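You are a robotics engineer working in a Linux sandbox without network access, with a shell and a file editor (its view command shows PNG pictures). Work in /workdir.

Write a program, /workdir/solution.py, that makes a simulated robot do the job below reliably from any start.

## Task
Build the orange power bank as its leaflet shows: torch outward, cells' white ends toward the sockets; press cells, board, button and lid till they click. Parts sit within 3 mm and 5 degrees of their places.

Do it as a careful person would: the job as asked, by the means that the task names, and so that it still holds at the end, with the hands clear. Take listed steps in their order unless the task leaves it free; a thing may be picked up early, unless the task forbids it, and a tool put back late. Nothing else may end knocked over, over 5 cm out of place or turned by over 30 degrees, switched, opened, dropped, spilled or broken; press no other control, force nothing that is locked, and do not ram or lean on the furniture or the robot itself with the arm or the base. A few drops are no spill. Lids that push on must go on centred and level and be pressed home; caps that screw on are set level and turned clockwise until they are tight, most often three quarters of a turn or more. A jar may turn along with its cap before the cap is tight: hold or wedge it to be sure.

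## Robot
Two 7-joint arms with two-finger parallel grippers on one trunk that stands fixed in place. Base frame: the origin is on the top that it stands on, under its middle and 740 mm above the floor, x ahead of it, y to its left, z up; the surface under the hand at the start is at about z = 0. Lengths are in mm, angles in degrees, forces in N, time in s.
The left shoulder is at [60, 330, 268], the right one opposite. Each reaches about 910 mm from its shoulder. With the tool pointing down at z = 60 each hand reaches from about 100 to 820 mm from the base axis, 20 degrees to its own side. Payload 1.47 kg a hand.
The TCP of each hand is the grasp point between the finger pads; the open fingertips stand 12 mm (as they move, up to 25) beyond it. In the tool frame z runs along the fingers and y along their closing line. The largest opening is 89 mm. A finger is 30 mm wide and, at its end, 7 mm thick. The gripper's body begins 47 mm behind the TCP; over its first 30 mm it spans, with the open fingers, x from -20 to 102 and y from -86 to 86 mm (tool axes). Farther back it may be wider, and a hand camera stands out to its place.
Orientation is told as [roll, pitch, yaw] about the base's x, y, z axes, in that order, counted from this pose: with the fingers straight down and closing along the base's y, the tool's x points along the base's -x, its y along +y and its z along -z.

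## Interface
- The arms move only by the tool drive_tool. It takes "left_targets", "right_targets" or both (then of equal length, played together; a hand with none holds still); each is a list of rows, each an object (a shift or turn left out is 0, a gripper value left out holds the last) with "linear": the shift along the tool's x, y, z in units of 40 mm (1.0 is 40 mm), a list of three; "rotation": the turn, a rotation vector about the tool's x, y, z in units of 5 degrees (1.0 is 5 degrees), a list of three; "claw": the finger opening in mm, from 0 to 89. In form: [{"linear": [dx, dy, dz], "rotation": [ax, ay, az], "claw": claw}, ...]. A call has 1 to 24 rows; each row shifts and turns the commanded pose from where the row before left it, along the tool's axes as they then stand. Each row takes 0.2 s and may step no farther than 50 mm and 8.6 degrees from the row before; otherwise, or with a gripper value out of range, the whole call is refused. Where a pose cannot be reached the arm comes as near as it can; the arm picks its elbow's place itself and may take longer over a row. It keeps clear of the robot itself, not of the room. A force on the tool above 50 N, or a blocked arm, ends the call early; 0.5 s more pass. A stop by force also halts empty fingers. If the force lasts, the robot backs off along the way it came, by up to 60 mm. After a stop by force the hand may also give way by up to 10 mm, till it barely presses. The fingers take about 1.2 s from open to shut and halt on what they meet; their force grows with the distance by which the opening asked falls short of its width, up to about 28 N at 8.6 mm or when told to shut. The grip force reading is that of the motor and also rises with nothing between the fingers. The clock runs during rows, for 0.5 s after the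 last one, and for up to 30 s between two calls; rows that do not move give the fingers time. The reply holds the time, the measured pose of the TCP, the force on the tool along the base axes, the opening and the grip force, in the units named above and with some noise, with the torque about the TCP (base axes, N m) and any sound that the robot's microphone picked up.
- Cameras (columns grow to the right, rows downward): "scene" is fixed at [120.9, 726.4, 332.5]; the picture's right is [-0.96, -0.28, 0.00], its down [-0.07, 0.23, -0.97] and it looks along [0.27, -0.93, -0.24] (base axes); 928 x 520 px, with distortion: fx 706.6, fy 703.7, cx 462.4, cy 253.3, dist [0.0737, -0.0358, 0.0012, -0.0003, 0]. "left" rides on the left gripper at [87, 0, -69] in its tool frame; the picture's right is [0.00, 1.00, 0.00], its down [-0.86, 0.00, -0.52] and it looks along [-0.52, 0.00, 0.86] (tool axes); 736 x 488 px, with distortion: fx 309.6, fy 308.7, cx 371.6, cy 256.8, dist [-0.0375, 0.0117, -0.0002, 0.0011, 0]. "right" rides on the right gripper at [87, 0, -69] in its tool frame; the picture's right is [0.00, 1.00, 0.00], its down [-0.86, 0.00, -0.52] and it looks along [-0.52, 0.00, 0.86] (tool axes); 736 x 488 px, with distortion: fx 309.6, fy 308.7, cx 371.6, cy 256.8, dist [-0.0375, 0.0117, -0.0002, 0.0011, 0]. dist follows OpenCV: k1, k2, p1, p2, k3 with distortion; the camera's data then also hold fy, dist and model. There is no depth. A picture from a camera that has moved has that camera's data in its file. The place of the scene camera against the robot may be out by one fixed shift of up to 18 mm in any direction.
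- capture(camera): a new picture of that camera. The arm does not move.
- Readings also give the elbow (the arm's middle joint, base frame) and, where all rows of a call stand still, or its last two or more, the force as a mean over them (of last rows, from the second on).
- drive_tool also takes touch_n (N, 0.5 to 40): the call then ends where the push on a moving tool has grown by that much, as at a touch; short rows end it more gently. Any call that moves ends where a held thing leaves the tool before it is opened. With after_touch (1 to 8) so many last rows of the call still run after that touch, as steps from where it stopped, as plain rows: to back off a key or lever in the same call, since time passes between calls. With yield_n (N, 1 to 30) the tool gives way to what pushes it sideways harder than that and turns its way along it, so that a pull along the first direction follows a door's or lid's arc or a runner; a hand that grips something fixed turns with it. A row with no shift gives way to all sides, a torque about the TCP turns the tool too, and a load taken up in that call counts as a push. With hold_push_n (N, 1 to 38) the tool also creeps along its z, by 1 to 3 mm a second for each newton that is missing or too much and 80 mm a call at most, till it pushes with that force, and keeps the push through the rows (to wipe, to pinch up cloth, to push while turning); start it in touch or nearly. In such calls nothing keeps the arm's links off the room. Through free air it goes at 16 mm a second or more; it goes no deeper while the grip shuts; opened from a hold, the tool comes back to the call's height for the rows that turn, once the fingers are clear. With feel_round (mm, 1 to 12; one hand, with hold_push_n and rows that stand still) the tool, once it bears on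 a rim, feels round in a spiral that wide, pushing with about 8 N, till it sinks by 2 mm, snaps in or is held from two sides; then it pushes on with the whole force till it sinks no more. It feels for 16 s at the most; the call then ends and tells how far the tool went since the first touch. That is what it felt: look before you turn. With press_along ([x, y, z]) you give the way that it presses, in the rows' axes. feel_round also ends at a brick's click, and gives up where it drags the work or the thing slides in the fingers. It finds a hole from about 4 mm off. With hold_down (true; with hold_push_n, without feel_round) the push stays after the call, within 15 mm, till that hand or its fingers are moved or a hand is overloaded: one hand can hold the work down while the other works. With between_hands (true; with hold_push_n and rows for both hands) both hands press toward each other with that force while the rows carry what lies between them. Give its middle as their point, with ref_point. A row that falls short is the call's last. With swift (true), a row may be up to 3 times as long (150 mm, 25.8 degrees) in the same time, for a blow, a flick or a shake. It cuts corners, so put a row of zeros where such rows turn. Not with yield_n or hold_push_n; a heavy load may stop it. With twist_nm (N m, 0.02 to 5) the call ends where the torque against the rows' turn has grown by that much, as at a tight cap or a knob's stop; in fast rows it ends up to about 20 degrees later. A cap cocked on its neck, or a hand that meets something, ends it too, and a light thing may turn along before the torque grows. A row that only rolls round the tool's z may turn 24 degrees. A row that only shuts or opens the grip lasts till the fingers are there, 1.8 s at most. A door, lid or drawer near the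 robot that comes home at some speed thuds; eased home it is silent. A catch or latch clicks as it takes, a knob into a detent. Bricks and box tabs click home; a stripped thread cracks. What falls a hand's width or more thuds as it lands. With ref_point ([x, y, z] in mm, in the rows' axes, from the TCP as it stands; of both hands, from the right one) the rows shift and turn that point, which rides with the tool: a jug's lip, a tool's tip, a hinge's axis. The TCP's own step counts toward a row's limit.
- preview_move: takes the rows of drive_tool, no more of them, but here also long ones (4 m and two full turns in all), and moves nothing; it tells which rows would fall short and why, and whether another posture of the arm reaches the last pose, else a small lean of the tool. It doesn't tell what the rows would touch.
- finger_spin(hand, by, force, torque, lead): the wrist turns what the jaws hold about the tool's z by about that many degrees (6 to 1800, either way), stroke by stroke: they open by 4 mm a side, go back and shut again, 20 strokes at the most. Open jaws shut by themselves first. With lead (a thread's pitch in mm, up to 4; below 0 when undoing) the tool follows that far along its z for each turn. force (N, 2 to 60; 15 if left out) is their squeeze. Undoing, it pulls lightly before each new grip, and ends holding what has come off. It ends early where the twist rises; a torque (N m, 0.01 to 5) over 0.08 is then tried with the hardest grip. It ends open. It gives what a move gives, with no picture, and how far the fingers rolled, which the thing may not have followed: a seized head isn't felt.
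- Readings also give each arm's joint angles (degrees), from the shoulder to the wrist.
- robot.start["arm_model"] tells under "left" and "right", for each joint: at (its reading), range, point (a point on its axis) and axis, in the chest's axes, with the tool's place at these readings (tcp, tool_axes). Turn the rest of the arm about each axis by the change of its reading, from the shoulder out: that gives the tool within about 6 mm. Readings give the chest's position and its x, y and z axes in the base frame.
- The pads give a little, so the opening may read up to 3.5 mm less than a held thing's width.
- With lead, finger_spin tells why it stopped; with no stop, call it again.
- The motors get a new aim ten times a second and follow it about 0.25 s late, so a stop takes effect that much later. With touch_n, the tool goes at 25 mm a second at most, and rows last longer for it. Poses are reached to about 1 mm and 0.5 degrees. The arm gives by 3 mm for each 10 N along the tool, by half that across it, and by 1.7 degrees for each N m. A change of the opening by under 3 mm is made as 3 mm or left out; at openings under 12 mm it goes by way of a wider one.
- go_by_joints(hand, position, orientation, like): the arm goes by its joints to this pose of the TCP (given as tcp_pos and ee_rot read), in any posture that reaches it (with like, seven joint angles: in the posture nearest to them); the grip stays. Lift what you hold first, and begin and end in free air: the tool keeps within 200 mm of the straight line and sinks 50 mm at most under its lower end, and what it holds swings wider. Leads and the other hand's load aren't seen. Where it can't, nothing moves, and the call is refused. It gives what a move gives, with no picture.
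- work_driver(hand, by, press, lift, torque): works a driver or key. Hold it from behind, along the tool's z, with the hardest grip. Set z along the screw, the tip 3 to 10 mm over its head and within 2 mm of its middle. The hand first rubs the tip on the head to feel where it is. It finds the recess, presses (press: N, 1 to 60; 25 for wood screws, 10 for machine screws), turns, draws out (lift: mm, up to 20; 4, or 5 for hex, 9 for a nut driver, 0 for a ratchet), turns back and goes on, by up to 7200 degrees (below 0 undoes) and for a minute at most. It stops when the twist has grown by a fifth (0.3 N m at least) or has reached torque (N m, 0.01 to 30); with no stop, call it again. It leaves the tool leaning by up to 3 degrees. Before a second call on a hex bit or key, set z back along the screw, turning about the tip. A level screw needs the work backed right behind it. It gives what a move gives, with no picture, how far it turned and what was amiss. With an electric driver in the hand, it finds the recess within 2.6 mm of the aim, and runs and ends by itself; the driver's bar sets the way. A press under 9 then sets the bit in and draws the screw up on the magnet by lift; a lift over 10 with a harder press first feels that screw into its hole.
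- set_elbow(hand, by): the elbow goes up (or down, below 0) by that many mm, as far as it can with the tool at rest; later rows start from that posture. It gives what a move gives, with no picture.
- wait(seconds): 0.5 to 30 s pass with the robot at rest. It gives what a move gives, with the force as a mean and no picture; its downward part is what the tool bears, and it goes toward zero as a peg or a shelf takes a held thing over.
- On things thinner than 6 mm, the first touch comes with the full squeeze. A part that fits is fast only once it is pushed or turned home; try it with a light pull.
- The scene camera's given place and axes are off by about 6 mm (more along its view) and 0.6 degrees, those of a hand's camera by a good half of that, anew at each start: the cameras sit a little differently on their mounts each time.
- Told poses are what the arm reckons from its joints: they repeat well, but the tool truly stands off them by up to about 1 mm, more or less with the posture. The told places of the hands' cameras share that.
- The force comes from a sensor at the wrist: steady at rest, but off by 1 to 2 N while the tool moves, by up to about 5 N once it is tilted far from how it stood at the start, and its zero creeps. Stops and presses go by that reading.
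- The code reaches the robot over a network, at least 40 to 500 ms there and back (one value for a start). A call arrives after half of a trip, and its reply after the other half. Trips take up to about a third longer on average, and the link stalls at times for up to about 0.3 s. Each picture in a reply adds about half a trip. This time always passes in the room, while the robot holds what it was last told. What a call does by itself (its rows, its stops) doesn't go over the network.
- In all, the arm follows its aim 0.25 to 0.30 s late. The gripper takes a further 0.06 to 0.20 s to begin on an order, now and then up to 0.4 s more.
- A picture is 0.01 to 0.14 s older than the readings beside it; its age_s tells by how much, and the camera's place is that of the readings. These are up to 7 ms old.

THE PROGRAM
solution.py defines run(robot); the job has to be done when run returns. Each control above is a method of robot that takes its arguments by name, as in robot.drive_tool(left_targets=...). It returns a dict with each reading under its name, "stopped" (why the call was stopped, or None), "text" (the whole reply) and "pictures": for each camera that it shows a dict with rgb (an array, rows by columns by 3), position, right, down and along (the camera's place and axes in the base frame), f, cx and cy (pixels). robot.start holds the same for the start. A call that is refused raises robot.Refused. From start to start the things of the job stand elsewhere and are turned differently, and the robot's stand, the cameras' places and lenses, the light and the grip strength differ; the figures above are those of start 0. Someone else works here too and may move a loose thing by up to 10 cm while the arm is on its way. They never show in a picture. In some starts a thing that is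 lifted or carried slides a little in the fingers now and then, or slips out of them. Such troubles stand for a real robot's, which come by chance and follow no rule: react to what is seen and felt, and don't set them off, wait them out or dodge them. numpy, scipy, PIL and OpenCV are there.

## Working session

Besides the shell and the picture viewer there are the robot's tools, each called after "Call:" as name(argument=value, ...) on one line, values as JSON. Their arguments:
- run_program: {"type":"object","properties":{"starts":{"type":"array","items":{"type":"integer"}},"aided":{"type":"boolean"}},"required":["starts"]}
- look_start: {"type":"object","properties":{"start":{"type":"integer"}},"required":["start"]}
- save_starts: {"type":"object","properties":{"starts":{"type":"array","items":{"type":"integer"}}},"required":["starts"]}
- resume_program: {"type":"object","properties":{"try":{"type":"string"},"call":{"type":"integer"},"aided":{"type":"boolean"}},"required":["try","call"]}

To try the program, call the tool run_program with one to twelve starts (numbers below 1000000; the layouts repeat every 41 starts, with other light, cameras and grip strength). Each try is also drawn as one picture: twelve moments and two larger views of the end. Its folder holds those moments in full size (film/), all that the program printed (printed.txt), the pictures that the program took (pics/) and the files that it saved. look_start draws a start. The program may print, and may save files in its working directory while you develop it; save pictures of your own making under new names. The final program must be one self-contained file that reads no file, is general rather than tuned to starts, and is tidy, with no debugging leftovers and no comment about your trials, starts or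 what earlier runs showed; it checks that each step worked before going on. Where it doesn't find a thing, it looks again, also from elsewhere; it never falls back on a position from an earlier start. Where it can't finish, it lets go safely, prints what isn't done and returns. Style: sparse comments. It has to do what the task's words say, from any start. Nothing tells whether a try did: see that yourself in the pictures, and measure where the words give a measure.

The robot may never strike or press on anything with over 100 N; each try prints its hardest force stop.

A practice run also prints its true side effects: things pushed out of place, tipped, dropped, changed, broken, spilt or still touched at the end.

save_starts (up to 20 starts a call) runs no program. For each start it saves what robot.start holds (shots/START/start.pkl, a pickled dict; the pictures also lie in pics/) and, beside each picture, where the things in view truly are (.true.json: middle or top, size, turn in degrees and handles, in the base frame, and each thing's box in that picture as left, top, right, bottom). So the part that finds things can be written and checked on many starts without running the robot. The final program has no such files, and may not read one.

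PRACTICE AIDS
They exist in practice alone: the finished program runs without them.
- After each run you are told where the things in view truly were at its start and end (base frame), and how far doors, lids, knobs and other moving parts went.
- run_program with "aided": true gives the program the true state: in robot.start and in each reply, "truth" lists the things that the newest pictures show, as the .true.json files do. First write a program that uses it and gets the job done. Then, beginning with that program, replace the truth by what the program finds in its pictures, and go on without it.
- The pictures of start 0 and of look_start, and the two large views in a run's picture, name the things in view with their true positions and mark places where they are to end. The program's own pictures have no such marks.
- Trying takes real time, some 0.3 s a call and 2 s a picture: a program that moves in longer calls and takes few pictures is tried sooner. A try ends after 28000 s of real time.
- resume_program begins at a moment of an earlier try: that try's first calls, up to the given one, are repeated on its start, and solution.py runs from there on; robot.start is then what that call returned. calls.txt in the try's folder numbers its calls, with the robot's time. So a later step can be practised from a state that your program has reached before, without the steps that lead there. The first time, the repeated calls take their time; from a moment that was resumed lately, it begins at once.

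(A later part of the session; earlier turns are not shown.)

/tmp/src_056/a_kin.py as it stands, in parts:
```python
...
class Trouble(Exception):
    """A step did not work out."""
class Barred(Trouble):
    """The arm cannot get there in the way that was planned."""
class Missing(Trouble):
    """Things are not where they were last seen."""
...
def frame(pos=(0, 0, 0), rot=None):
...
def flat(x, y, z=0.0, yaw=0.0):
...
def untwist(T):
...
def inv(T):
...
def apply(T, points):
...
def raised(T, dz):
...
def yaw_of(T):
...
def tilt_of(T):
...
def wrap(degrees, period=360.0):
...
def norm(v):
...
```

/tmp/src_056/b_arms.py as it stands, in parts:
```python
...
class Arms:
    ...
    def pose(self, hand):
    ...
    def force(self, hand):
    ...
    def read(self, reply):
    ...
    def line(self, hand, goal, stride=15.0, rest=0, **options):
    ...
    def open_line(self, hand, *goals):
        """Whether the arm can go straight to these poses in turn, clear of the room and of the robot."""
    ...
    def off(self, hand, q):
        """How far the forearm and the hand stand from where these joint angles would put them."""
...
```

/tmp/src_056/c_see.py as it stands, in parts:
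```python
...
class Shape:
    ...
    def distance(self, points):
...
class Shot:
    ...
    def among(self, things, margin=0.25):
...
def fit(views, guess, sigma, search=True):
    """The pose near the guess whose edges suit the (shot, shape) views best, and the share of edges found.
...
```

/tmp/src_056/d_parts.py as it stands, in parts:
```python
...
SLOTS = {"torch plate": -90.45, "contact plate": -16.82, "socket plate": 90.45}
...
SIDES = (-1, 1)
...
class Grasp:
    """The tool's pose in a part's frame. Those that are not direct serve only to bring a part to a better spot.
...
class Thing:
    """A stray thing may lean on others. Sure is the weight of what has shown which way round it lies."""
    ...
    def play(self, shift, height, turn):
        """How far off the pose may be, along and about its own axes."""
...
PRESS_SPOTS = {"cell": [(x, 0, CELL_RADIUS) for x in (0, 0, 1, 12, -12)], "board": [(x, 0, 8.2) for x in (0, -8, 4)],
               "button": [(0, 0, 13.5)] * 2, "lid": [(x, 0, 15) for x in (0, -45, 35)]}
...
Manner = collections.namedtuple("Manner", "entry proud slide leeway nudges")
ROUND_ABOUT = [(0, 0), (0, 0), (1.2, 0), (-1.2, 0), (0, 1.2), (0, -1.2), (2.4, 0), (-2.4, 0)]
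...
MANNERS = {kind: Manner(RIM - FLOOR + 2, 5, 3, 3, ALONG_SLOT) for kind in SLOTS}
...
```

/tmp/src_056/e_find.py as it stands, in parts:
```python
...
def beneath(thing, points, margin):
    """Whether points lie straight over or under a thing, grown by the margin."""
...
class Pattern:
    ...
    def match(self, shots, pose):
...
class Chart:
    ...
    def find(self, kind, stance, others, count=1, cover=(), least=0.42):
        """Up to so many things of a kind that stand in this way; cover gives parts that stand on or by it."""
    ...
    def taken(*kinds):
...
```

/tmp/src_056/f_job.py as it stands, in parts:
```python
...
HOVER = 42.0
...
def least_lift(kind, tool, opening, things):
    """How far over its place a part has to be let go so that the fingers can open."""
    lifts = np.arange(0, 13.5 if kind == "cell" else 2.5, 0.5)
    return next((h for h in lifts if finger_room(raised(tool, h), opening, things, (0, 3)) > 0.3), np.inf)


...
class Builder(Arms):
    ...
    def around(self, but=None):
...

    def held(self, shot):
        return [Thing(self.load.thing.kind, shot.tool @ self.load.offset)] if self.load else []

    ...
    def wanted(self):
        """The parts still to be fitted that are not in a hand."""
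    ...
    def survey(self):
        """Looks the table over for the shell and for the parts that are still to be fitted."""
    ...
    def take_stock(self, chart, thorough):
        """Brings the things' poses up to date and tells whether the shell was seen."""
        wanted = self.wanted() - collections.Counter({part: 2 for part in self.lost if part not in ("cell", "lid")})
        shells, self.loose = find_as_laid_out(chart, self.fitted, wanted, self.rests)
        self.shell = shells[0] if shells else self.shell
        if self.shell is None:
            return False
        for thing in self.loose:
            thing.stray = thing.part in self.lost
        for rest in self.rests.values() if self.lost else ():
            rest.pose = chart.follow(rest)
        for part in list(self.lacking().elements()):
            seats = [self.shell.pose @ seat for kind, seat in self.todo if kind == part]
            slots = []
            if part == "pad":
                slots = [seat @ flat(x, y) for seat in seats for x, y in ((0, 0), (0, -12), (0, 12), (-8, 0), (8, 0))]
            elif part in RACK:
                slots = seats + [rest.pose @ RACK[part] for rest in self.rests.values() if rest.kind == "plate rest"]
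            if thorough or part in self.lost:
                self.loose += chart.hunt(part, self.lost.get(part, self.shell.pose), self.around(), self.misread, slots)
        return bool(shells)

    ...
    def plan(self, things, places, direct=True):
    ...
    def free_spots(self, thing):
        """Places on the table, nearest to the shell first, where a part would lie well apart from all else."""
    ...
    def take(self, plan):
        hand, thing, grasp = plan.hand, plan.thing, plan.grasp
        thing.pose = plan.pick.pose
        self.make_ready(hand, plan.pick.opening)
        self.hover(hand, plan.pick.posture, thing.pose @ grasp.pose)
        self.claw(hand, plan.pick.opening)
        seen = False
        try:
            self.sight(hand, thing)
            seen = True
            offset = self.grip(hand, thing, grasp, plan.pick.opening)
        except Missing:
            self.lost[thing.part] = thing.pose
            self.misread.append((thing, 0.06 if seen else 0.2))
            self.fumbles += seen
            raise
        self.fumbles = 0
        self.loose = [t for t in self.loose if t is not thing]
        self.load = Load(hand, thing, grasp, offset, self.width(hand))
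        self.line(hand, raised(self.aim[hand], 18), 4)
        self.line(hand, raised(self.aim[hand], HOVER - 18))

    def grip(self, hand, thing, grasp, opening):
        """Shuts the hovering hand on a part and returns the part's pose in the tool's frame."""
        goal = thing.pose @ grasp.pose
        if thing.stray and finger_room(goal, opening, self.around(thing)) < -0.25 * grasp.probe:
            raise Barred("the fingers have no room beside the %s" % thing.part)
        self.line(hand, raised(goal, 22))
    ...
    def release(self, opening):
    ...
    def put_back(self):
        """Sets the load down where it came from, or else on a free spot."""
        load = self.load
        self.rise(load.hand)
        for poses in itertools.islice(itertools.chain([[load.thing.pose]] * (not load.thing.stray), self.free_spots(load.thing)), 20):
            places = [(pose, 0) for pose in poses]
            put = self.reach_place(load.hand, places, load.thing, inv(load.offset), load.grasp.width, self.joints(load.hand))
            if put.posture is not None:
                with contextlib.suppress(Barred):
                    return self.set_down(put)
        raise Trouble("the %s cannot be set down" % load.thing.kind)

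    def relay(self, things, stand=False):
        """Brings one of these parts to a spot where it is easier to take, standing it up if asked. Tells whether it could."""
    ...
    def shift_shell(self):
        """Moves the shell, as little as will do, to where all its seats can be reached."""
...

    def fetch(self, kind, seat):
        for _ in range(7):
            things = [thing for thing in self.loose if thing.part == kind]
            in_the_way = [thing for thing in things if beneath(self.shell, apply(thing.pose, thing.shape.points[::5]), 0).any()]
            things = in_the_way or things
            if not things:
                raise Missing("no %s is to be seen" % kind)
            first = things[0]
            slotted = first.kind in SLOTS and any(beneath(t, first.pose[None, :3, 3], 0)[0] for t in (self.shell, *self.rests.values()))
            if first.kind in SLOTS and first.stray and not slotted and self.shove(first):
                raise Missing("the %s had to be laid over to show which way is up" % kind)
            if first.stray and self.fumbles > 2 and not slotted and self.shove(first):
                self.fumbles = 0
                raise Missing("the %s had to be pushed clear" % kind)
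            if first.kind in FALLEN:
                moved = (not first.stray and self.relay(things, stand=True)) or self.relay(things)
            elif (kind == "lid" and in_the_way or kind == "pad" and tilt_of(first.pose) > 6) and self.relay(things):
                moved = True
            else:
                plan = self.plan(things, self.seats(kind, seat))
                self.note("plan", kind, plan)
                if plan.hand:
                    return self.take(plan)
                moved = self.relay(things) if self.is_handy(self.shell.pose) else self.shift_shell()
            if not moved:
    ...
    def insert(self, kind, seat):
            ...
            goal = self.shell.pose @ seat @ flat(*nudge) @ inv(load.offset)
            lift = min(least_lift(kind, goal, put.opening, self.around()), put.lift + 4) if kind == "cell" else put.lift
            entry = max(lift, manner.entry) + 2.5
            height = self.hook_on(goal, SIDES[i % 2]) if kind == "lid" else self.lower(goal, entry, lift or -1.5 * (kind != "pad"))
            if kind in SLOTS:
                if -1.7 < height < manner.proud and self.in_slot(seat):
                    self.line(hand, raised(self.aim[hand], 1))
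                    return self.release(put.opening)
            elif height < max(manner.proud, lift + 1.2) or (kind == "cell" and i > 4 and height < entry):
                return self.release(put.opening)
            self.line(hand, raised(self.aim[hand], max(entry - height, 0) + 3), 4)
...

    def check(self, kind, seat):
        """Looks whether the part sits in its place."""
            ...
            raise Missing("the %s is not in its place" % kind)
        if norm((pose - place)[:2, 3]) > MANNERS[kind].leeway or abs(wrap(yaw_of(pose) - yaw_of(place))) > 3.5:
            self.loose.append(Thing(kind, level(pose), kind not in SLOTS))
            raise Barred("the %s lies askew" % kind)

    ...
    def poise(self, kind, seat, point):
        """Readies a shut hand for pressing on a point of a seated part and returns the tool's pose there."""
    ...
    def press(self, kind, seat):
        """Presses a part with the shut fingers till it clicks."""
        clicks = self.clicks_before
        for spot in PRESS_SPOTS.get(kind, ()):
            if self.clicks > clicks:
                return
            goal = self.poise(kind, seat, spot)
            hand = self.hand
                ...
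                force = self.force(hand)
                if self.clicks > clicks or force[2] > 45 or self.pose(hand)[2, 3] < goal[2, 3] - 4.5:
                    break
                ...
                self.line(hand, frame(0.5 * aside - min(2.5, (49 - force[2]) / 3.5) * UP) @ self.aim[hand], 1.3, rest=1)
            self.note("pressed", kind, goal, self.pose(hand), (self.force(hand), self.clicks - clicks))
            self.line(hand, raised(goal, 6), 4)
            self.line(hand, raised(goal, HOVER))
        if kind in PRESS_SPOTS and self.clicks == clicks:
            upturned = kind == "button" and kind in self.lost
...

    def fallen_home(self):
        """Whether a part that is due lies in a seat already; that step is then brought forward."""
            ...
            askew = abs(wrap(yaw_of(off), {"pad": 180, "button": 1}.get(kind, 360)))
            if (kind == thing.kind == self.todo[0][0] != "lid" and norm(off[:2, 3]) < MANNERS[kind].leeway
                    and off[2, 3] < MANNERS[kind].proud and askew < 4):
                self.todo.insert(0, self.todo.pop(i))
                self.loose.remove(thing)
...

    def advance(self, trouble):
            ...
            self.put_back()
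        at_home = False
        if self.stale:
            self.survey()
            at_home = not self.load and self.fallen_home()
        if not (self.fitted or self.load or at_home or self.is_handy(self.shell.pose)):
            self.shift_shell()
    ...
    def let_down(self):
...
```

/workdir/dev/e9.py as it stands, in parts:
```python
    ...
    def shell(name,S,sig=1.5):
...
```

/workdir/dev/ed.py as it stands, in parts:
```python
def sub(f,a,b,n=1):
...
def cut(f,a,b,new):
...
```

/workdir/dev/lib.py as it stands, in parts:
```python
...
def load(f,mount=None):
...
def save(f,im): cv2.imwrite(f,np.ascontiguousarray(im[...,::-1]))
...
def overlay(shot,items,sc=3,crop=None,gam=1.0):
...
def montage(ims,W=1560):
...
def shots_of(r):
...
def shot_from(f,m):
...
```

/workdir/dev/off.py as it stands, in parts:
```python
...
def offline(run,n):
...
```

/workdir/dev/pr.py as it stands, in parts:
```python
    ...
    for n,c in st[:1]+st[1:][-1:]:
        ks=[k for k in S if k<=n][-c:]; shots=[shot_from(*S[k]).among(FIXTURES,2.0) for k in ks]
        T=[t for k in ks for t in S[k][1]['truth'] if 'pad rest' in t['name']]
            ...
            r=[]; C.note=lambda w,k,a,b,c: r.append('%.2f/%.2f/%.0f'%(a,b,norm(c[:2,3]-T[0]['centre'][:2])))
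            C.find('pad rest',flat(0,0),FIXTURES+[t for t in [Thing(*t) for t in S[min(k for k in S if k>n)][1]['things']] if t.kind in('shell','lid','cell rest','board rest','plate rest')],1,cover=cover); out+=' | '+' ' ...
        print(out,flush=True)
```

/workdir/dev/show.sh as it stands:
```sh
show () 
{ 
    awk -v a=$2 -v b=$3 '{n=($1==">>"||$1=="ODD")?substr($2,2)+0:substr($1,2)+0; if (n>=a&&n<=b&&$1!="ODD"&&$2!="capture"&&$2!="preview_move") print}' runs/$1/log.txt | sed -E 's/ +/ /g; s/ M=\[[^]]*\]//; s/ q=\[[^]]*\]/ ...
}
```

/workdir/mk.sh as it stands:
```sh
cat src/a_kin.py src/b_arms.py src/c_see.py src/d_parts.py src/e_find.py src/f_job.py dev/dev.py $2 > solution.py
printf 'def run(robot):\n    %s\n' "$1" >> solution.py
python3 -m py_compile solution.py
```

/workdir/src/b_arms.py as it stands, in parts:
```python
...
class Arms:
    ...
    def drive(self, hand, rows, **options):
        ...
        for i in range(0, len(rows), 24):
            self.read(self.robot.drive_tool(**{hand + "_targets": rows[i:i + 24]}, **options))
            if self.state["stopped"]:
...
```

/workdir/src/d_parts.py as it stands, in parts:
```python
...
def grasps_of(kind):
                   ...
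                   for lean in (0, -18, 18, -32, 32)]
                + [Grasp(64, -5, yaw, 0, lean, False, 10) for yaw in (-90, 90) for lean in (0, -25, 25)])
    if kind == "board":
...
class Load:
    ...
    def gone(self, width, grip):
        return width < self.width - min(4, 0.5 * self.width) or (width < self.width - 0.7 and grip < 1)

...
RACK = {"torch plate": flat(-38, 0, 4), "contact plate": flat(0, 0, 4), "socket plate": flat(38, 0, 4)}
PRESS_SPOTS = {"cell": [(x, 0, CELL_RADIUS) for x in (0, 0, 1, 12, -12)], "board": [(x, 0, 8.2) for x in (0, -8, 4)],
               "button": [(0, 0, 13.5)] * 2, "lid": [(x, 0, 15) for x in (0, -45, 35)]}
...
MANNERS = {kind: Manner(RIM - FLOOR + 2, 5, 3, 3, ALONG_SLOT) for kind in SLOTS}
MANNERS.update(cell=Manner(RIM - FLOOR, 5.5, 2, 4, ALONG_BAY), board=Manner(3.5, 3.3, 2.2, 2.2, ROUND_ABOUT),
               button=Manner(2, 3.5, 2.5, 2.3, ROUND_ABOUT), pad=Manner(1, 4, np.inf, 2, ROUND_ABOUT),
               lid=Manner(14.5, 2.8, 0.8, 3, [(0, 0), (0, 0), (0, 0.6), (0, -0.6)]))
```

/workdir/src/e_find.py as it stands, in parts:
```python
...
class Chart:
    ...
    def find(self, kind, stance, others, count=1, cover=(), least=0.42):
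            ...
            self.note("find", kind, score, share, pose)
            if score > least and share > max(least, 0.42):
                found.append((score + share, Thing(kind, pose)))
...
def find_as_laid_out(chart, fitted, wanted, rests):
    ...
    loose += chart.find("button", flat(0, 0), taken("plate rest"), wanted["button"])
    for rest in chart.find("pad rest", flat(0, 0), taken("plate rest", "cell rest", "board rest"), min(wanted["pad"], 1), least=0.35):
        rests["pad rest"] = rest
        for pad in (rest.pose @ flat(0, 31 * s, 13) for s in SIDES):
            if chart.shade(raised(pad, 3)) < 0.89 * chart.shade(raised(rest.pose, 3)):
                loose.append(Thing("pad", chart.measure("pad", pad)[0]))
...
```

```bash
cd /workdir && sed -i 's/ks=\[k for k in S if k<=n\]\[-c:\]/ks=[k for k in S if k<=n and S[k][1]["opening"]<5][-c:]/; s/S\[min(k for k in S if k>n)\]/S[min([k for k in S if k>n]+[max(S)])]/; s/^        pads=.*/        pads=max(len([t for t in S[k][1]["truth"] if "foam pad" in t["name"] and norm(np.array(t["centre"])-T[0]["centre"])<40]) for k in ks)/' dev/pr.py && timeout 570 python3 dev/pr.py 056_start98 056_start99 056_start126 047_start5 047_start7 044_start1 044_start5 053_start82 053_start83 053_start84 053_start85 053_start86 053_start87 053_start88 054_start92 054_start93 2>&1
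```

```text
056_start98 #38 pads 3 | 0.91/0.44/1 0.64/0.22/314 | 0.91/0.66/1 0.61/0.35/315
056_start98 #50 pads 3 | 0.97/0.41/2 0.79/0.24/152 | 0.97/0.63/2 0.74/0.40/153
056_start99 #38 pads 3 | 0.69/0.39/1 0.68/0.26/513 | 0.70/0.68/1 0.54/0.67/329
056_start99 #329 pads 3 | 0.80/0.50/1 0.58/0.14/532 | 0.80/0.83/2 0.45/0.15/531
056_start126 #44 pads 3 | 0.94/0.51/1 0.61/0.08/464 | 0.94/0.75/1 0.50/0.09/463
056_start126 #742 pads 3 | 0.98/0.57/2 0.48/0.20/194 | 0.98/0.83/2 0.47/0.38/196
047_start5 #43 pads 3 | 0.88/0.55/1 0.49/0.29/432 | 0.88/0.75/2 0.47/0.03/70
047_start5 #589 pads 3 | 0.84/0.34/1 0.61/0.21/458 | 0.84/0.57/1 0.54/0.13/149
047_start7 #22 pads 3 | 0.96/0.56/2 0.55/0.33/690 | 0.96/0.93/2 0.50/0.59/253
047_start7 #1137 pads 1 | 0.96/0.74/2 0.57/0.20/98 | 0.68/0.88/1 0.56/0.32/100
044_start1 #26 pads 3 | 0.93/0.52/0 0.55/0.25/225 | 0.93/0.81/0 0.50/0.49/224
044_start1 #804 pads 3 | 0.95/0.43/1 0.54/0.15/196 | 0.95/0.80/1 0.48/0.22/152
044_start5 #39 pads 3 | 0.86/0.57/1 0.51/0.10/62 | 0.86/0.84/2 0.47/0.05/64
044_start5 #705 pads 3 | 0.86/0.45/1 0.65/0.09/155 | 0.86/0.79/2 0.59/0.17/153
053_start82 #25 pads 3 | 0.95/0.62/2 0.56/0.35/648 | 0.95/0.84/1 0.50/0.44/210
053_start83 #32 pads 3 | 0.93/0.49/2 0.50/0.14/495 | 0.92/0.69/2 0.45/0.15/152
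053_start83 #433 pads 3 | 0.99/0.54/0 0.54/0.14/150 | 0.99/0.89/0 0.52/0.26/149
053_start84 #26 pads 3 | 0.94/0.59/0 0.54/0.27/123 | 0.95/0.94/1 0.51/0.48/119
053_start84 #646 pads 1 | 0.95/0.68/1 0.55/0.21/254 | 0.65/0.81/1 0.46/0.45/232
053_start85 #44 pads 3 | 0.94/0.45/1 0.61/0.19/453 | 0.94/0.60/1 0.51/0.08/482
053_start86 #27 pads 3 | 0.96/0.55/2 0.55/0.24/542 | 0.96/0.88/1 0.41/0.37/344
053_start87 #47 pads 3 | 0.91/0.55/1 0.60/0.25/435 | 0.91/0.79/1 0.47/0.36/435
053_start87 #564 pads 1 | 0.96/0.72/1 0.45/0.18/129 | 0.70/0.91/1 0.41/0.28/124
053_start88 #27 pads 3 | 0.92/0.53/2 0.51/0.14/311 | 0.92/0.88/2 0.44/0.21/330
054_start92 #26 pads 3 | 0.96/0.57/1 0.54/0.22/193 | 0.96/0.86/1 0.51/0.48/196
054_start92 #631 pads 1 | 0.99/0.68/1 0.45/0.17/181 | 0.62/0.82/1 0.44/0.24/166
054_start93 #26 pads 3 | 0.96/0.54/1 0.55/0.25/107 | 0.96/0.86/1 0.51/0.46/105
```

```bash
cd /workdir && . dev/show.sh; W=200 show 056_start98 415 500 | grep -v -E "^#[0-9]+ (wait|go_by)" | sed -E 's/drive_tool //' | head -90; grep -h "sight pad" runs/04[4-9]*/log.txt runs/05*/log.txt | sed -E 's/ +/ /g' | awk '{print}' | grep -v -E "\[ ?-?[0-9.]+ -?[0-9.]+ -?[0-9.]+ -?0\. -?0\. " | cut -c1-130 | head -50
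```

```text
>> #419 sight button [-0.96 0.82 -0.76 -0. -0. -0. ] 0.73 | true-fit [-0.3 -0.6 0.8] -109 tilt 0
#420 right {} t=576.4 p=[294.1, -555.4, 51.7] r=[0.0, 0.0, -117.9] F=[0.4, 0.1, -0.4] w=23.9 g=0.0
#421 right {'touch_n': 5} t=578.8 p=[294.0, -555.1, 29.9] r=[0.0, 0.1, -117.9] F=[0.4, 0.0, -0.2] w=23.9 g=0.0
#422 right {} t=580.5 p=[294.0, -555.1, 29.9] r=[0.0, 0.1, -117.9] F=[0.6, 0.1, -0.2] w=12.0 g=19.5
>> #422 shut button [ 0.07 0.18 -0.36 0. 0.1 0.01] (12.0, 19.5, array([ 0.6, 0.1, -0.2])) 
#423 right {} t=582.1 p=[293.9, -554.7, 48.4] r=[0.0, 0.1, -117.9] F=[0.5, -0.1, -0.1] w=12.0 g=19.6
#424 right {} t=583.1 p=[293.2, -554.8, 72.1] r=[0.0, 0.1, -117.9] F=[0.4, 0.0, -0.5] w=12.0 g=19.8
#427 right {} t=586.7 p=[345.6, -405.5, 86.3] r=[0.1, -0.1, -101.1] F=[0.4, 0.0, -0.3] w=12.0 g=19.0
>> #429 load button [ 1.44 -0. -1.2 -0. -0.66 0. ] 0.95 | true-fit [0.3 0.7 2.8] -109 tilt 0
>> #429 shell [-1.13 -0.78 -0.36 -0.01 0.04 -0.48] 0.95 | true-fit [-0.1 -0.7 -0.3] 1 tilt 0
#430 right {} t=589.3 p=[344.2, -404.4, 61.1] r=[0.1, -0.1, -101.7] F=[0.4, 0.2, -0.4] w=12.0 g=19.0
>> #432 shell [ 0.38 -0.2 0.56 -0.01 0.02 -0. ] 0.96 | true-fit [ 0.1 -0.4 -0.9] 1 tilt 0
#433 right {'touch_n': 4} t=592.1 p=[343.7, -404.6, 49.3] r=[0.1, -0.1, -101.7] F=[0.4, 0.0, -0.1] w=12.0 g=19.1
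#434 right {'touch_n': 4} t=594.0 p=[344.6, -404.8, 44.6] r=[0.1, -0.1, -101.6] F=[0.2, 0.0, 0.6] w=12.0 g=19.4 ["stopped in row 5 (right hand): the force on the tool changed by as much as 
>> #434 down button [ 0.01 0.84 -0.28 -0.1 -0.1 0.06] -1.5 
#435 right {} t=595.4 p=[344.6, -404.7, 44.6] r=[0.1, -0.1, -101.6] F=[0.4, 0.1, -0.4] w=16.7 g=0.1
#436 right {} t=596.8 p=[344.2, -404.5, 58.6] r=[0.1, -0.1, -101.7] F=[0.4, -0.1, -0.4] w=16.7 g=0.0
#437 right {} t=597.7 p=[343.6, -404.4, 86.5] r=[0.1, -0.1, -101.7] F=[0.5, 0.1, -0.3] w=16.7 g=0.1
#438 right {} t=599.5 p=[343.8, -404.4, 86.5] r=[0.1, -0.1, -101.7] F=[0.5, 0.2, -0.2] w=60.0 g=0.1
>> #440 shell [-0.24 0.11 -0.17 -0.02 0.05 0.03] 0.93 | true-fit [-0. -0.6 -0.7] 1 tilt 0
>> #440 check button [ 0.5 0.41 0.1 0. -0. -0. ] 1.0 | true-fit [ 0.3 -0.2 1.5] -125 tilt 0
>> #440 paint button 0.97
#442 right {} t=603.0 p=[343.8, -404.4, 86.4] r=[0.1, -0.1, -101.7] F=[0.5, 0.3, -0.5] w=0.0 g=22.6
#443 right {} t=604.0 p=[345.3, -396.9, 71.3] r=[0.0, -0.1, -101.7] F=[0.4, 0.0, -0.3] w=0.0 g=22.4
#444 right {'touch_n': 3} t=605.2 p=[345.8, -397.1, 61.4] r=[0.1, -0.1, -101.7] F=[0.5, 0.0, -0.4] w=0.0 g=22.5
#445 right {'touch_n': 3} t=607.5 p=[345.8, -397.3, 53.6] r=[0.1, -0.1, -101.7] F=[0.3, -0.1, 0.7] w=0.0 g=21.9 ["stopped in row 8 (right hand): the force on the tool changed by as much as 
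>> #445 touch button [-0.01 0.37 -2.49 -0.1 -0.1 0.19] [ 0.3 -0.1 0.7] 
#446 right {} t=608.6 p=[346.3, -397.3, 53.3] r=[0.1, -0.1, -101.7] F=[-1.0, 0.4, 4.8] w=0.0 g=21.8
#447 right {} t=609.8 p=[346.1, -397.1, 52.1] r=[0.2, -0.1, -101.6] F=[-1.6, 1.3, 9.4] w=0.0 g=21.6 ['heard: snap']
>> #447 pressed button [ 0.24 0.62 -0.99 -0.2 -0.1 0.09] (array([-1.6, 1.3, 9.4]), 1) 
#448 right {} t=611.0 p=[345.9, -397.0, 56.6] r=[0.1, -0.1, -101.7] F=[0.4, 0.0, -0.5] w=0.0 g=22.5
#449 right {} t=612.3 p=[345.0, -397.2, 93.4] r=[0.1, -0.1, -101.7] F=[0.5, 0.0, -0.2] w=0.0 g=22.8
>> #449 ==== STEP 9 pad real 732s
>> #449 plan pad right cost 59 price 0 [ 410.46 -509.91] lift 0.0
#450 right {} t=615.1 p=[345.1, -397.2, 93.3] r=[0.1, -0.1, -101.7] F=[0.5, 0.0, -0.4] w=50.7 g=0.0
>> #462 sight pad [ 1.79 2.75 -1.97 4.01 -0.62 0.21] 0.61 | true-fit [-0.1 -3.1 -2.6] 0 tilt 0
#463 right {} t=625.7 p=[412.1, -511.6, 58.2] r=[4.3, -1.1, -94.2] F=[0.5, 0.0, -0.4] w=50.7 g=0.1
#464 right {'touch_n': 5} t=628.0 p=[411.6, -510.8, 36.1] r=[4.3, -1.0, -94.2] F=[0.5, -0.2, -0.4] w=50.7 g=0.0
#465 right {} t=629.6 p=[412.3, -511.3, 38.3] r=[4.4, -1.0, -94.2] F=[-0.3, 0.4, 3.3] w=35.5 g=3.1
>> #465 shut pad [ 0.11 0.9 -1.79 -0.07 0.11 0.19] (35.5, 3.1, array([-0.3, 0.4, 3.3])) 
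#466 right {} t=630.7 p=[411.9, -511.7, 45.8] r=[4.3, -1.1, -94.2] F=[0.6, -0.1, -0.3] w=34.8 g=0.1 ['stopped in row 3 (right hand): the held thing left the tool; the commanded pose is now 
#467 right {} t=631.7 p=[411.7, -511.4, 69.5] r=[4.3, -1.0, -94.2] F=[0.5, 0.1, -0.3] w=34.8 g=0.1
>> #467 SLIDE pad [ 0.08 -1.56 23.65 0. ] w 34.8
#470 right {} t=634.6 p=[368.9, -282.9, 84.1] r=[0.0, 0.0, -101.3] F=[0.5, 0.0, -0.6] w=34.8 g=0.1
>> #472 load pad [ 1.81 -0. 2.12 -0. -1.87 0. ] 0.11 | true-fit [ 47.5 -230.7 -52.6] 6 tilt 0
>> #472 load pad [ 2.11 -0. 1.59 -0. -2.73 0. ] 0.11 | true-fit [ 47.5 -230.4 -52.1] 6 tilt 0
>> #472 again the pad sits badly in the fingers
#473 right {'touch_n': 4} t=641.4 p=[369.1, -283.0, 42.2] r=[-0.1, -0.1, -101.3] F=[0.3, -0.2, 0.5] w=34.8 g=0.4 ["stopped in row 17 (right hand): the force on the tool changed by as much a
#474 right {} t=643.0 p=[369.0, -283.0, 42.2] r=[-0.1, -0.1, -101.3] F=[0.2, 0.0, -0.5] w=44.8 g=0.1
#475 right {} t=644.3 p=[368.6, -283.1, 56.3] r=[0.0, 0.0, -101.3] F=[0.5, 0.0, -0.5] w=44.8 g=0.0
#476 right {} t=645.3 p=[368.4, -283.1, 84.0] r=[0.0, 0.0, -101.3] F=[0.3, -0.1, -0.3] w=44.8 g=0.1
>> #584 sight pad [-0. -1.16 -1.03 0.3 -3.35 -0.28] 0.97 | true-fit [-0.2 -1.6 0.5] -180 tilt 0
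>> #624 sight pad [ 0.67 -0.02 -0.6 1.25 1.97 0.5 ] 0.91 | true-fit [-0.4 0.1 -6.7] -0 tilt 13
>> #756 sight pad [ 0.04 -0.29 -0.56 -0.83 -1.12 -0.12] 0.8 | true-fit [-0.7 0.5 -0.4] -180 tilt 0
>> #794 sight pad [ 4.08 -0.78 -3.59 -0.2 -0.13 0.06] 0.93 | true-fit [-0.9 -0.1 -0.6] -180 tilt 0
>> #830 sight pad [ 0.08 -0.27 -0.2 4.14 -0.9 -0.04] 0.79 | true-fit [-0.2 0.3 -0.5] -180 tilt 0
>> #871 sight pad [ 0.15 -0.03 -0.33 0.91 -0.7 -0.11] 0.88 | true-fit [-1.7 0.6 -8.7] -180 tilt 23
>> #554 sight pad [ 0.09 -0.27 -0.61 0.52 0.33 0.07] 0.89 | true-fit [ 0.4 -0.1 0.4] 0 tilt 0
>> #595 sight pad [-0.16 0.09 -0.3 0.14 0.19 -0.01] 0.97 | true-fit [-0.1 -0.6 -6.6] 1 tilt 19
>> #635 sight pad [-0.27 -0.09 -0.4 0.23 0.26 0.17] 0.95 | true-fit [ 0.2 -0.3 -6.5] -180 tilt 19
>> #675 sight pad [-0.31 -0.18 0.05 0.72 0.35 -0.02] 0.93 | true-fit [ 1.1 -0.1 -6.4] 180 tilt 19
>> #716 sight pad [ 1.15 -1.76 -2.99 0.01 3.68 -1.51] 0.35 | true-fit [ 30.5 225.7 -15.5] -26 tilt 19
>> #749 sight pad [ -3.41 -4.19 1.13 -0.72 -13.12 -2.68] 0.37 | true-fit [ 34.4 230.5 -17.9] 150 tilt 19
>> #783 sight pad [-0.28 -0.42 0.2 0.17 -0.54 -0.55] 0.87 | true-fit [-0.2 0.4 0.2] 0 tilt 0
>> #825 sight pad [ 1.98 0.17 -2.03 7.05 3.47 -0.18] 0.39 | true-fit [ 28. 235.5 -6.7] -28 tilt 19
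>> #879 sight pad [-4.06 0.54 -0.6 -6.65 -6.79 2.63] 0.24 | true-fit [ 28.3 238.3 -5.1] 149 tilt 19
>> #918 sight pad [ -2.24 0.9 -0.29 -1.78 -12.55 0.25] 0.46 | true-fit [ 40. 231.8 -8.3] 148 tilt 19
>> #952 sight pad [-0.35 -0.47 -0.26 -0.76 -0.1 0.01] 0.99 | true-fit [ 0.9 0. -5.9] 180 tilt 19
>> #994 sight pad [ 0.14 0.17 -0.25 0.6 0.2 -0.14] 0.98 | true-fit [-0.2 0.4 0.2] -0 tilt 0
>> #1058 sight pad [ 0.43 0.12 1.21 -3.69 -0.74 -0.51] 0.6 | true-fit [ 0.1 -0.2 -1.6] 0 tilt 0
>> #1113 sight pad [-0.06 -0.18 -0.07 -0.32 -0.3 0.16] 0.89 | true-fit [0.2 0.4 0.1] 0 tilt 1
>> #1164 sight pad [ 0.06 0.39 0.11 0.29 -0.22 -0.21] 0.85 | true-fit [ 0.5 0.4 -0.4] -180 tilt 3
>> #1202 sight pad [-0.61 -0.49 5.55 17.05 -0.8 0.61] 0.94 | true-fit [ 0.4 -0.3 -10.2] 0 tilt 32
>> #1236 sight pad [ 0.69 -6.99 -2.05 -5.88 8.38 -2.34] 0.28 | true-fit [ 2.2 141.5 -12.8] -27 tilt 0
>> #1269 sight pad [ 0.28 -0.12 0.23 -1.95 -0.31 -0.04] 0.91 | true-fit [ 1.3 -0.8 -10.8] -0 tilt 33
>> #810 sight pad [ 0.26 -0.16 -0.51 0.25 -0.62 0.08] 0.83 | true-fit [-0.8 0.1 0.1] 0 tilt 0
>> #853 sight pad [ 0.03 -0.58 -0.27 0.64 0.37 -0.21] 0.92 | true-fit [-0.1 0.1 0.3] 0 tilt 0
>> #900 sight pad [-0.95 0.53 -0.68 -0.93 0.87 -0.16] 0.72 | true-fit [-0.3 -0.1 -3.1] 180 tilt 10
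>> #939 sight pad [ 0.18 -0.34 -0.35 -0.26 -0.42 -0.11] 0.81 | true-fit [-0.3 -0.6 -3.1] -0 tilt 10
>> #978 sight pad [-0.12 0.6 -0.69 0.04 0.32 -0.02] 0.8 | true-fit [-0.3 -0.2 -2.9] 180 tilt 10
>> #1018 sight pad [ 5.94 2.4 -1.91 2.73 -0.7 3.67] 0.4 | true-fit [-91.2 203.6 13.4] 83 tilt 0
>> #1051 sight pad [-1.57 -0.52 -1. 4.92 -5.42 0.19] 0.34 | true-fit [-89.8 191.6 15.6] 86 tilt 0
>> #1092 sight pad [ 1.18 -0.5 -0.33 -6.96 -4.15 0.66] 0.25 | true-fit [-88.6 189.1 18.8] 85 tilt 0
>> #517 sight pad [-0.64 0.05 0.38 0.17 0.01 0.01] 0.89 | true-fit [-0.4 0.1 -0.3] -0 tilt 0
>> #771 sight pad [-0.23 -0.31 -0.08 0.13 0.6 0.13] 0.93 | true-fit [-0.2 0. 0.2] 0 tilt 0
>> #808 sight pad [-0.12 0.07 -0.39 0.2 0.12 0.07] 0.83 | true-fit [-0.4 0.7 0.4] 0 tilt 0
>> #849 sight pad [-0.07 -0.05 -0.09 -0.19 0.55 -0.19] 0.84 | true-fit [ 0.3 -0.1 0.2] 0 tilt 0
>> #889 sight pad [-0.27 -0.04 -0.03 0.04 0.56 -0.3 ] 0.88 | true-fit [0.2 0.3 0.1] 1 tilt 0
>> #613 sight pad [ 0.2 -0.14 -0.13 -0.04 0.38 -0.03] 0.83 | true-fit [-0.5 0.1 -0.1] 0 tilt 0
>> #664 sight pad [-0.03 -0.75 -0.2 1.13 0.46 -0.12] 0.93 | true-fit [0.1 0.2 0.2] 0 tilt 0
>> #929 sight pad [-3.95 0.15 0.87 -4.89 1.27 -0.17] 0.28 | true-fit [ 22.3 144.3 3.6] 74 tilt 0
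>> #1045 sight pad [ 2.69 0.38 -2.59 5.19 -7.75 -0.74] 0.68 | true-fit [ 17.7 151.2 20.4] -111 tilt 0
>> #1137 sight pad [ 1.54 0.22 -2.89 1.73 2.66 0.28] 0.19 | true-fit [ 15.7 128.4 21.1] 69 tilt 0
>> #1193 sight pad [-1.31 -0.79 -0.9 -5.02 8.75 3.24] 0.5 | true-fit [ 30.2 167.4 11.9] -23 tilt 0
>> #1464 sight pad [-1.2 0.78 -1.81 1.82 -0.12 2.32] 0.43 | true-fit [ 29.4 145.6 17. ] -112 tilt 0
>> #524 sight pad [ 0.16 0.15 -1.13 -2.55 -0.42 0.05] 0.99 | true-fit [0.3 0.2 0.6] -0 tilt 0
>> #579 sight pad [-0.17 -0.53 -0.75 0.31 0.58 0.04] 0.99 | true-fit [0.4 0.2 0.5] 180 tilt 0
>> #449 sight pad [-1.08 -0.01 0.15 -0.29 -2.86 -0.04] 0.92 | true-fit [ 0.1 -0.3 -1.2] 0 tilt 3
>> #116 sight pad [-0.37 0.49 0.03 -0.04 0.48 0.05] 0.84 | true-fit [ 0.1 -0.3 -0.4] 0 tilt 3
>> #462 sight pad [ 1.79 2.75 -1.97 4.01 -0.62 0.21] 0.61 | true-fit [-0.1 -3.1 -2.6] 0 tilt 0
```

```bash
cd /workdir && cat > dev/t1.py <<'E'
exec(open('/workdir/dev/off.py').read())
run='056_start98'; S=shots_of(run); ks=[k for k in S if 450<k<=462]; print(ks)
m=S[ks[-1]][1]; w,kind,a,b=m['fits'][0]
B=offline(run,462); th=min((t for t in B.loose if t.kind=='pad'),key=lambda t:norm((t.pose-a)[:3,3])); th.stray=True
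shots=[shot_from(*S[k]).among(B.around(th)) for k in ks]; views=[(s,th.shape) for s in shots]
print(a[:3,3],tilt_of(a),[ (t['name'],t['centre']) for t in m['truth'] if 'pad' in t['name']])
for sig,search in ((th.play(3,2,3),True),(th.play(3,2,3),False),(th.play(1.5,1,1.5),True),([3,3,1.5,.02,.02,3],True)):
    p,s=fit(views,a,sig,search); print(untwist(inv(a)@p),s)
save('/workdir/pics/t.png',montage([overlay(s,[(th.shape,a),(th.shape,b)],3) for s in shots]))
E
python3 dev/t1.py; grep -h "sight pad" runs/05*/log.txt | sed -E 's/.*\] ([0-9.]+) \|.*/\1/' | sort -n | tr '\n' ' '
```

```text
[455, 459, 462]
[ 410.46 -509.91   17.51] 0.5975847200269185 [('grey foam pad', [413.0, -515.0, 15.0]), ('grey foam pad', [474.0, -519.0, 15.0]), ('foam pad rest', [444.0, -517.0, 7.0])]
[ 1.79  2.75 -1.97  4.01 -0.62  0.21] 0.6067579942040126
[ 1.71  2.22 -3.86 -0.31 -1.36 -0.05] 0.6639923897005572
[ 1.77  2.08 -2.19 -5.15 -0.93  0.04] 0.5885455229521394
[ 1.73  2.47 -2.36  0.    0.    0.04] 0.5168660630423877
0.19 0.28 0.43 0.5 0.61 0.66 0.68 0.72 0.74 0.76 0.77 0.77 0.78 0.8 0.8 0.8 0.81 0.82 0.83 0.83 0.84 0.85 0.85 0.86 0.86 0.87 0.87 0.87 0.87 0.87 0.88 0.88 0.88 0.89 0.89 0.9 0.9 0.9 0.9 0.91 0.91 0.91 0.91 0.92 0.92 0.92 0.93 0.93 0.93 0.94 0.94 0.94 0.94 0.95 0.95 0.95 0.95 0.95 0.96 0.96 0.97 0.97 0.97 0.98 0.98 0.99 0.99 0.99 
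```

View /workdir/pics/t.png

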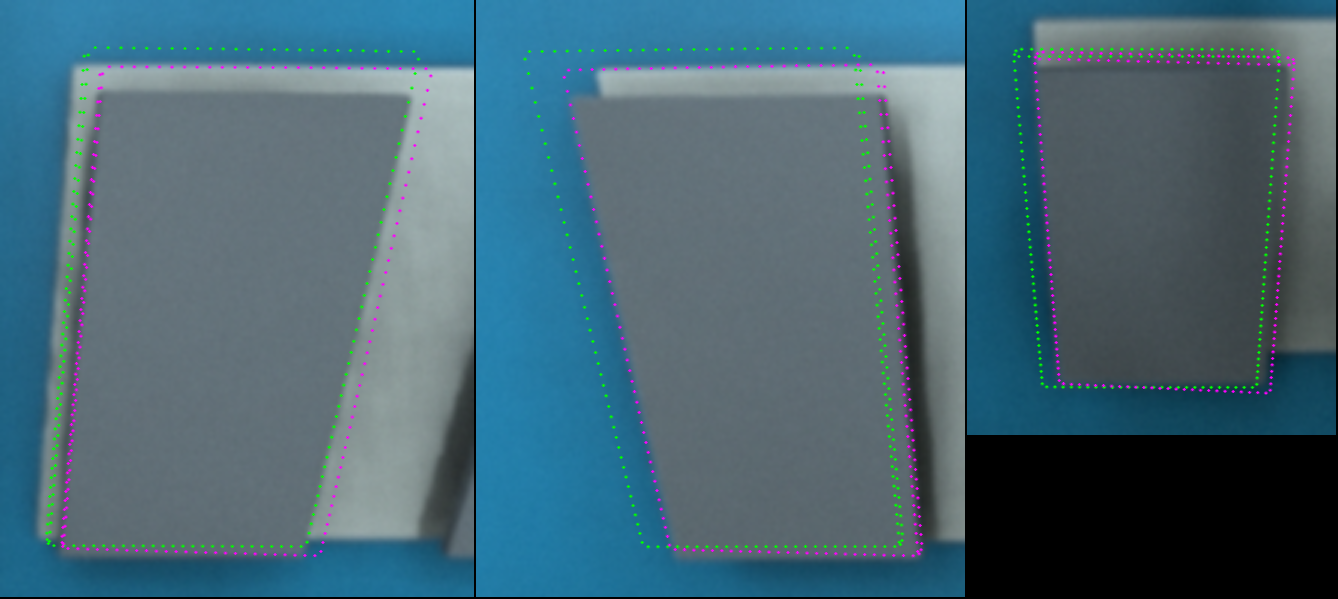

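```bash
cd /workdir && cat > dev/t2.py <<'E'
import glob,re,numpy as np
out=[]
for f in sorted(glob.glob('/workdir/runs/05*/log.txt')+glob.glob('/workdir/runs/04[4-9]*/log.txt')):
    cur=None
    for l in open(f):
        if re.match(r'>> #\d+ shut pad',l): cur=[]; continue
        if cur is not None:
            m=re.search(r' w=([\d.]+) g=([\d.]+)',l)
            if m: cur.append((float(m[1]),float(m[2])))
            if re.match(r'>> #\d+ (down|again|DROP)',l):
                if cur: c=np.array(cur); out.append((l.split()[2],c[0,0],c[:,0].min(),c[0,1],c[:,1].min(),f[14:28]))
                cur=None
for k in ('down','again'):
    r=sorted([o for o in out if o[0]==k],key=lambda o:o[4]); print(k,len(r)); [print('  ',*o[1:]) for o in r[:8]]
E
python3 dev/t2.py
```

```text
down 87
   60.3 60.3 2.0 2.0 047_start6/log
   36.0 36.0 3.3 2.9 056_start124/l
   60.2 60.2 3.5 3.0 047_start4/log
   36.4 36.4 3.5 3.0 048_start5/log
   36.4 36.4 3.6 3.0 050_start50/lo
   36.8 36.8 4.1 3.0 056_start99/lo
   36.3 36.3 4.0 3.2 048_start43/lo
   36.4 36.4 4.2 3.2 050_start7/log
again 18
   34.8 34.8 0.0 0.0 047_start6/log
   45.5 45.5 0.1 0.0 047_start6/log
   45.9 45.9 0.0 0.0 047_start6/log
   34.8 34.8 0.0 0.0 047_start6/log
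   35.5 35.5 0.1 0.0 047_start6/log
   51.1 51.1 0.0 0.0 047_start6/log
   45.6 45.6 0.0 0.0 047_start7/log
   46.4 46.4 0.0 0.0 047_start7/log
```

```bash
cd /workdir && cat > /tmp/e1.py <<'E'
exec(open('/workdir/dev/ed.py').read())
# board / button release, click while held, click while taken
sub('d_parts','board=Manner(3.5, 3.3, 2.2, 2.2, ROUND_ABOUT)','board=Manner(3.5, 6.3, 2.2, 2.2, ROUND_ABOUT)')
sub('d_parts','button=Manner(2, 3.5, 2.5, 2.3, ROUND_ABOUT)','button=Manner(2, 7, 2.5, 2.3, ROUND_ABOUT)')
sub('f_job','''            elif height < max(manner.proud, lift + 1.2) or (kind == "cell" and i > 4 and height < entry):
''','''            elif self.clicked() or height < max(manner.proud, lift + 1.2) or (kind == "cell" and i > 4 and height < entry):
''')
sub('f_job','''    def held(self, shot):''','''    def clicked(self):
        return self.clicks > self.clicks_before

    def held(self, shot):''')
sub('f_job','''        seen = False
        try:
''','''        seen, self.clicks_before = False, self.clicks
        try:
''')
sub('f_job','''        self.line(hand, raised(self.aim[hand], 18), 4)
        self.line(hand, raised(self.aim[hand], HOVER - 18))
''','''        self.line(hand, raised(self.aim[hand], 18), 4)
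        if self.clicked() and thing is not self.shell:
            self.line(hand, raised(self.aim[hand], -18), 3, touch_n=4)
            self.release(plan.pick.opening)
            self.loose.append(thing)
            raise Barred("the %s has clicked in as it was taken" % thing.part)
        self.line(hand, raised(self.aim[hand], HOVER - 18))
''')
cut('f_job','''        clicks = self.clicks_before
        for spot in PRESS_SPOTS''','''            goal = self.poise(kind, seat, spot)''','''        for spot in PRESS_SPOTS.get(kind, ()):
            if self.clicked():
                return
''')
sub('f_job','if self.clicks > clicks or force[2] > 45','if self.clicked() or force[2] > 45')
sub('f_job','(self.force(hand), self.clicks - clicks))','(self.force(hand), self.clicked()))')
sub('f_job','if kind in PRESS_SPOTS and self.clicks == clicks:','if kind in PRESS_SPOTS and not self.clicked():')
sub('f_job','''            if (kind == thing.kind == self.todo[0][0] != "lid" and norm(off[:2, 3]) < MANNERS[kind].leeway
                    and off[2, 3] < MANNERS[kind].proud and askew < 4):
''','''            if (kind == thing.kind == self.todo[0][0] and (kind != "lid" or self.clicked()) and askew < 4 + 4 * self.clicked()
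                    and norm(off[:2, 3]) < MANNERS[kind].leeway + 3 * self.clicked() and off[2, 3] < MANNERS[kind].proud):
''')
sub('f_job','''        at_home = False
        if self.stale:
            self.survey()
            at_home = not self.load and self.fallen_home()
''','''        surveyed = self.stale
        if surveyed:
            self.survey()
        at_home = (surveyed or self.clicked()) and not self.load and self.fallen_home()
''')
# a part that lies close beside another
sub('d_parts','''                + [Grasp(64, -5, yaw, 0, lean, False, 10) for yaw in (-90, 90) for lean in (0, -25, 25)])''',
'''                + [Grasp(64, -5, yaw, 0, lean, False, 10 + abs(aside), 0, aside) for yaw in (-90, 90)
                   for lean, aside in ((0, 0), (0, -9), (0, 9), (-25, 0), (25, 0), (-25, -12), (25, 12))])''')
sub('f_job','''    def fetch(self, kind, seat):''','''    def make_room(self, thing):
        """Takes away a loose part, or the shell, that lies close beside a part. Tells whether it could."""
        def gap(neighbour):
            return neighbour.shape.distance(apply(inv(neighbour.pose) @ thing.pose, thing.shape.points[::3])).min()

        neighbours = [t for t in self.loose + [self.shell] if t.kind not in SLOTS and not beneath(t, thing.pose[None, :3, 3], 0)[0]]
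        return any(self.shift_shell() if t is self.shell else self.relay([t]) for t in sorted(neighbours, key=gap) if t is not thing and gap(t) < 22)

    def fetch(self, kind, seat):''')
sub('f_job','''                    raise Missing("the %s had to be pushed clear" % kind)
                break
''','''                    raise Missing("the %s had to be pushed clear" % kind)
                if not self.make_room(first):
                    break
''')
# pads
sub('e_find','''    for rest in chart.find("pad rest", flat(0, 0), taken("plate rest", "cell rest", "board rest"), min(wanted["pad"], 1), least=0.35):
        rests["pad rest"] = rest
        for pad in (rest.pose @ flat(0, 31 * s, 13) for s in SIDES):
''','''    pads = [Thing("pad", place) for place in PAD_PLACES]
    for rest in chart.find("pad rest", flat(0, 0), taken("plate rest", "cell rest", "board rest"), min(wanted["pad"], 1), pads, 0.52):
        rests["pad rest"] = rest
        for pad in (rest.pose @ place for place in PAD_PLACES):
''')
sub('e_find','if score > least and share > max(least, 0.42):','if min(score, share) > least:')
sub('d_parts','PRESS_SPOTS = {','PAD_PLACES = [flat(0, 31 * s, 13) for s in SIDES]\nPRESS_SPOTS = {')
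sub('f_job','''(0, 12), (-8, 0), (8, 0))]
''','''(0, 12), (-8, 0), (8, 0))]
                slots += [rest.pose @ place for rest in self.rests.values() if rest.kind == "pad rest" for place in PAD_PLACES]
''')
sub('d_parts','return width < self.width - min(4, 0.5 * self.width) or (width < self.width - 0.7 and grip < 1)','return width < self.width - min(4, 0.5 * self.width) or grip < 0.8')
sub('f_job','lifts = np.arange(0, 13.5 if kind == "cell" else 2.5, 0.5)','lifts = np.arange(0, {"cell": 13.5, "pad": 6}.get(kind, 2.5), 0.5)')
sub('f_job','''        raise Trouble("the %s cannot be set down" % load.thing.kind)
''','''        for poses in itertools.islice(self.free_spots(load.thing), 0, 60, 3):
            tool = frame((poses[0] - self.aim[load.hand] @ load.offset)[:3, 3] * [1, 1, 0]) @ self.aim[load.hand]
            if self.open_line(load.hand, tool):
                self.line(load.hand, tool)
                self.lost[load.thing.part] = tool @ load.offset
                return self.let_down()
        raise Trouble("the %s cannot be set down" % load.thing.kind)
''')
E
cat dev/ed.py; python3 /tmp/e1.py && sh mk.sh 'attempt(Dev(robot))' && cat > dev/t3.py <<'E'
exec(open('/workdir/dev/off.py').read())
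B=offline('056_start126',452)
print([(t.kind,t.pose[:3,3].round()) for t in B.loose],B.shell.pose[:3,3])
cells=[t for t in B.loose if t.kind=='cell']
for t in cells: t.stray=True
for poses in itertools.islice(B.free_spots(cells[0]),0,9,3):
    t0=time.time(); p=B.plan(cells,[(q,0) for q in poses],False); print(p.cost,p.hand,p.grasp and (p.grasp.width,p.grasp.price),time.time()-t0)
E
python3 dev/t3.py
```

```text
def sub(f,a,b,n=1):
    f='/workdir/src/'+f+'.py' if '/' not in f else f
    s=open(f).read(); assert s.count(a)>=1,(f,a); open(f,'w').write(s.replace(a,b,n))
def cut(f,a,b,new):
    f='/workdir/src/'+f+'.py' if '/' not in f else f
    s=open(f).read(); i=s.index(a); j=s.index(b,i+1) if b else len(s); open(f,'w').write(s[:i]+new+s[j:])
[('lid', array([ 373., -381.,   -0.])), ('board', array([ 296., -539.,   13.])), ('button', array([ 215., -646.,    0.])), ('pad', array([ 427., -555.,   13.])), ('pad', array([ 365., -555.,   13.]))] [ 236.43 -364.52    0.52]Traceback (most recent call last):
  File "/workdir/dev/t3.py", line 6, in <module>
    for poses in itertools.islice(B.free_spots(cells[0]),0,9,3):
                                               ~~~~~^^^
IndexError: list index out of range
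```

```bash
cd /workdir && . dev/show.sh; grep -E "^>> " runs/056_start126/log.txt | sed -n '/#4[0-9][0-9] /p' | cut -c1-150 | head -20; cat > dev/t3.py <<'E'
exec(open('/workdir/dev/off.py').read())
B=offline('056_start126',470)
print([(t.kind,t.pose[:3,3].round()) for t in B.loose],B.shell.pose[:3,3])
cells=[t for t in B.loose if t.kind=='cell']
for t in cells: t.stray=True
for poses in itertools.islice(B.free_spots(cells[0]),0,9,3):
    t0=time.time(); p=B.plan(cells,[(q,0) for q in poses],False); print(p.cost,p.hand,p.grasp and (p.grasp.width,p.grasp.price),time.time()-t0)
E
python3 dev/t3.py
```

```text
>> #404 pressed cell [ 0.04  1.03  0.59 -1.   -0.1  -0.17] (array([ 1.3,  5. , 19.7]), 1) 
>> #406 ==== STEP 6 cell real 740s
>> #406 plan cell right cost 198 price 0 [ 433.72 -458.31] lift 6.0
>> #423 sight cell [-0.16  0.87 -0.9   0.   -0.3  -0.03] 0.96 | true-fit [-1.6 -0.8  0.1] 0 tilt 0
>> #423 way cell 2.01 [np.float64(-0.9)]
>> #426 shut cell [ 0.2  -0.01 -0.17 -0.1  -0.2  -0.29] (18.1, 20.7, array([-0.6, -0.1,  0.6])) 
>> #429 again the cell slipped out of the fingers
>> #452 stock 6 1 {}
>> #452 plan cell none
>> #452 plan relay none
>> #452 plan relay none
>> #452 again the cell cannot be brought to its place
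>> #470 stock 5 1 {}
>> #470 plan cell none
>> #470 plan relay none
>> #470 plan relay none
>> #470 again the cell cannot be brought to its place
>> #487 stock 5 1 {}
>> #487 plan cell none
>> #487 plan relay none
[('lid', array([ 370., -381.,   -0.])), ('cell', array([ 405., -355.,    9.])), ('board', array([ 296., -539.,   13.])), ('button', array([ 215., -647.,    0.])), ('pad', array([ 427., -554.,   13.])), ('pad', array([ 365., -554.,   13.]))] [ 236.31 -364.24    0.04]
156.33296669098848 right (64, 19.0) 5.537517070770264
163.40592669972665 right (64, 19.0) 6.329474687576294
```

```bash
cd /workdir && cat > /tmp/e2.py <<'E'
exec(open('/workdir/dev/ed.py').read())
sub('f_job','''        if norm((pose - place)[:2, 3]) > MANNERS[kind].leeway or abs(wrap(yaw_of(pose) - yaw_of(place))) > 3.5:
''','''        askew = norm((pose - place)[:2, 3]) > MANNERS[kind].leeway or abs(wrap(yaw_of(pose) - yaw_of(place))) > 3.5
        if askew and not (kind in PRESS_SPOTS and self.clicked()):
''')
E
python3 /tmp/e2.py && sh mk.sh 'attempt(Dev(robot))' && cp -r src /tmp/src_057
```

```text
(no output)
```

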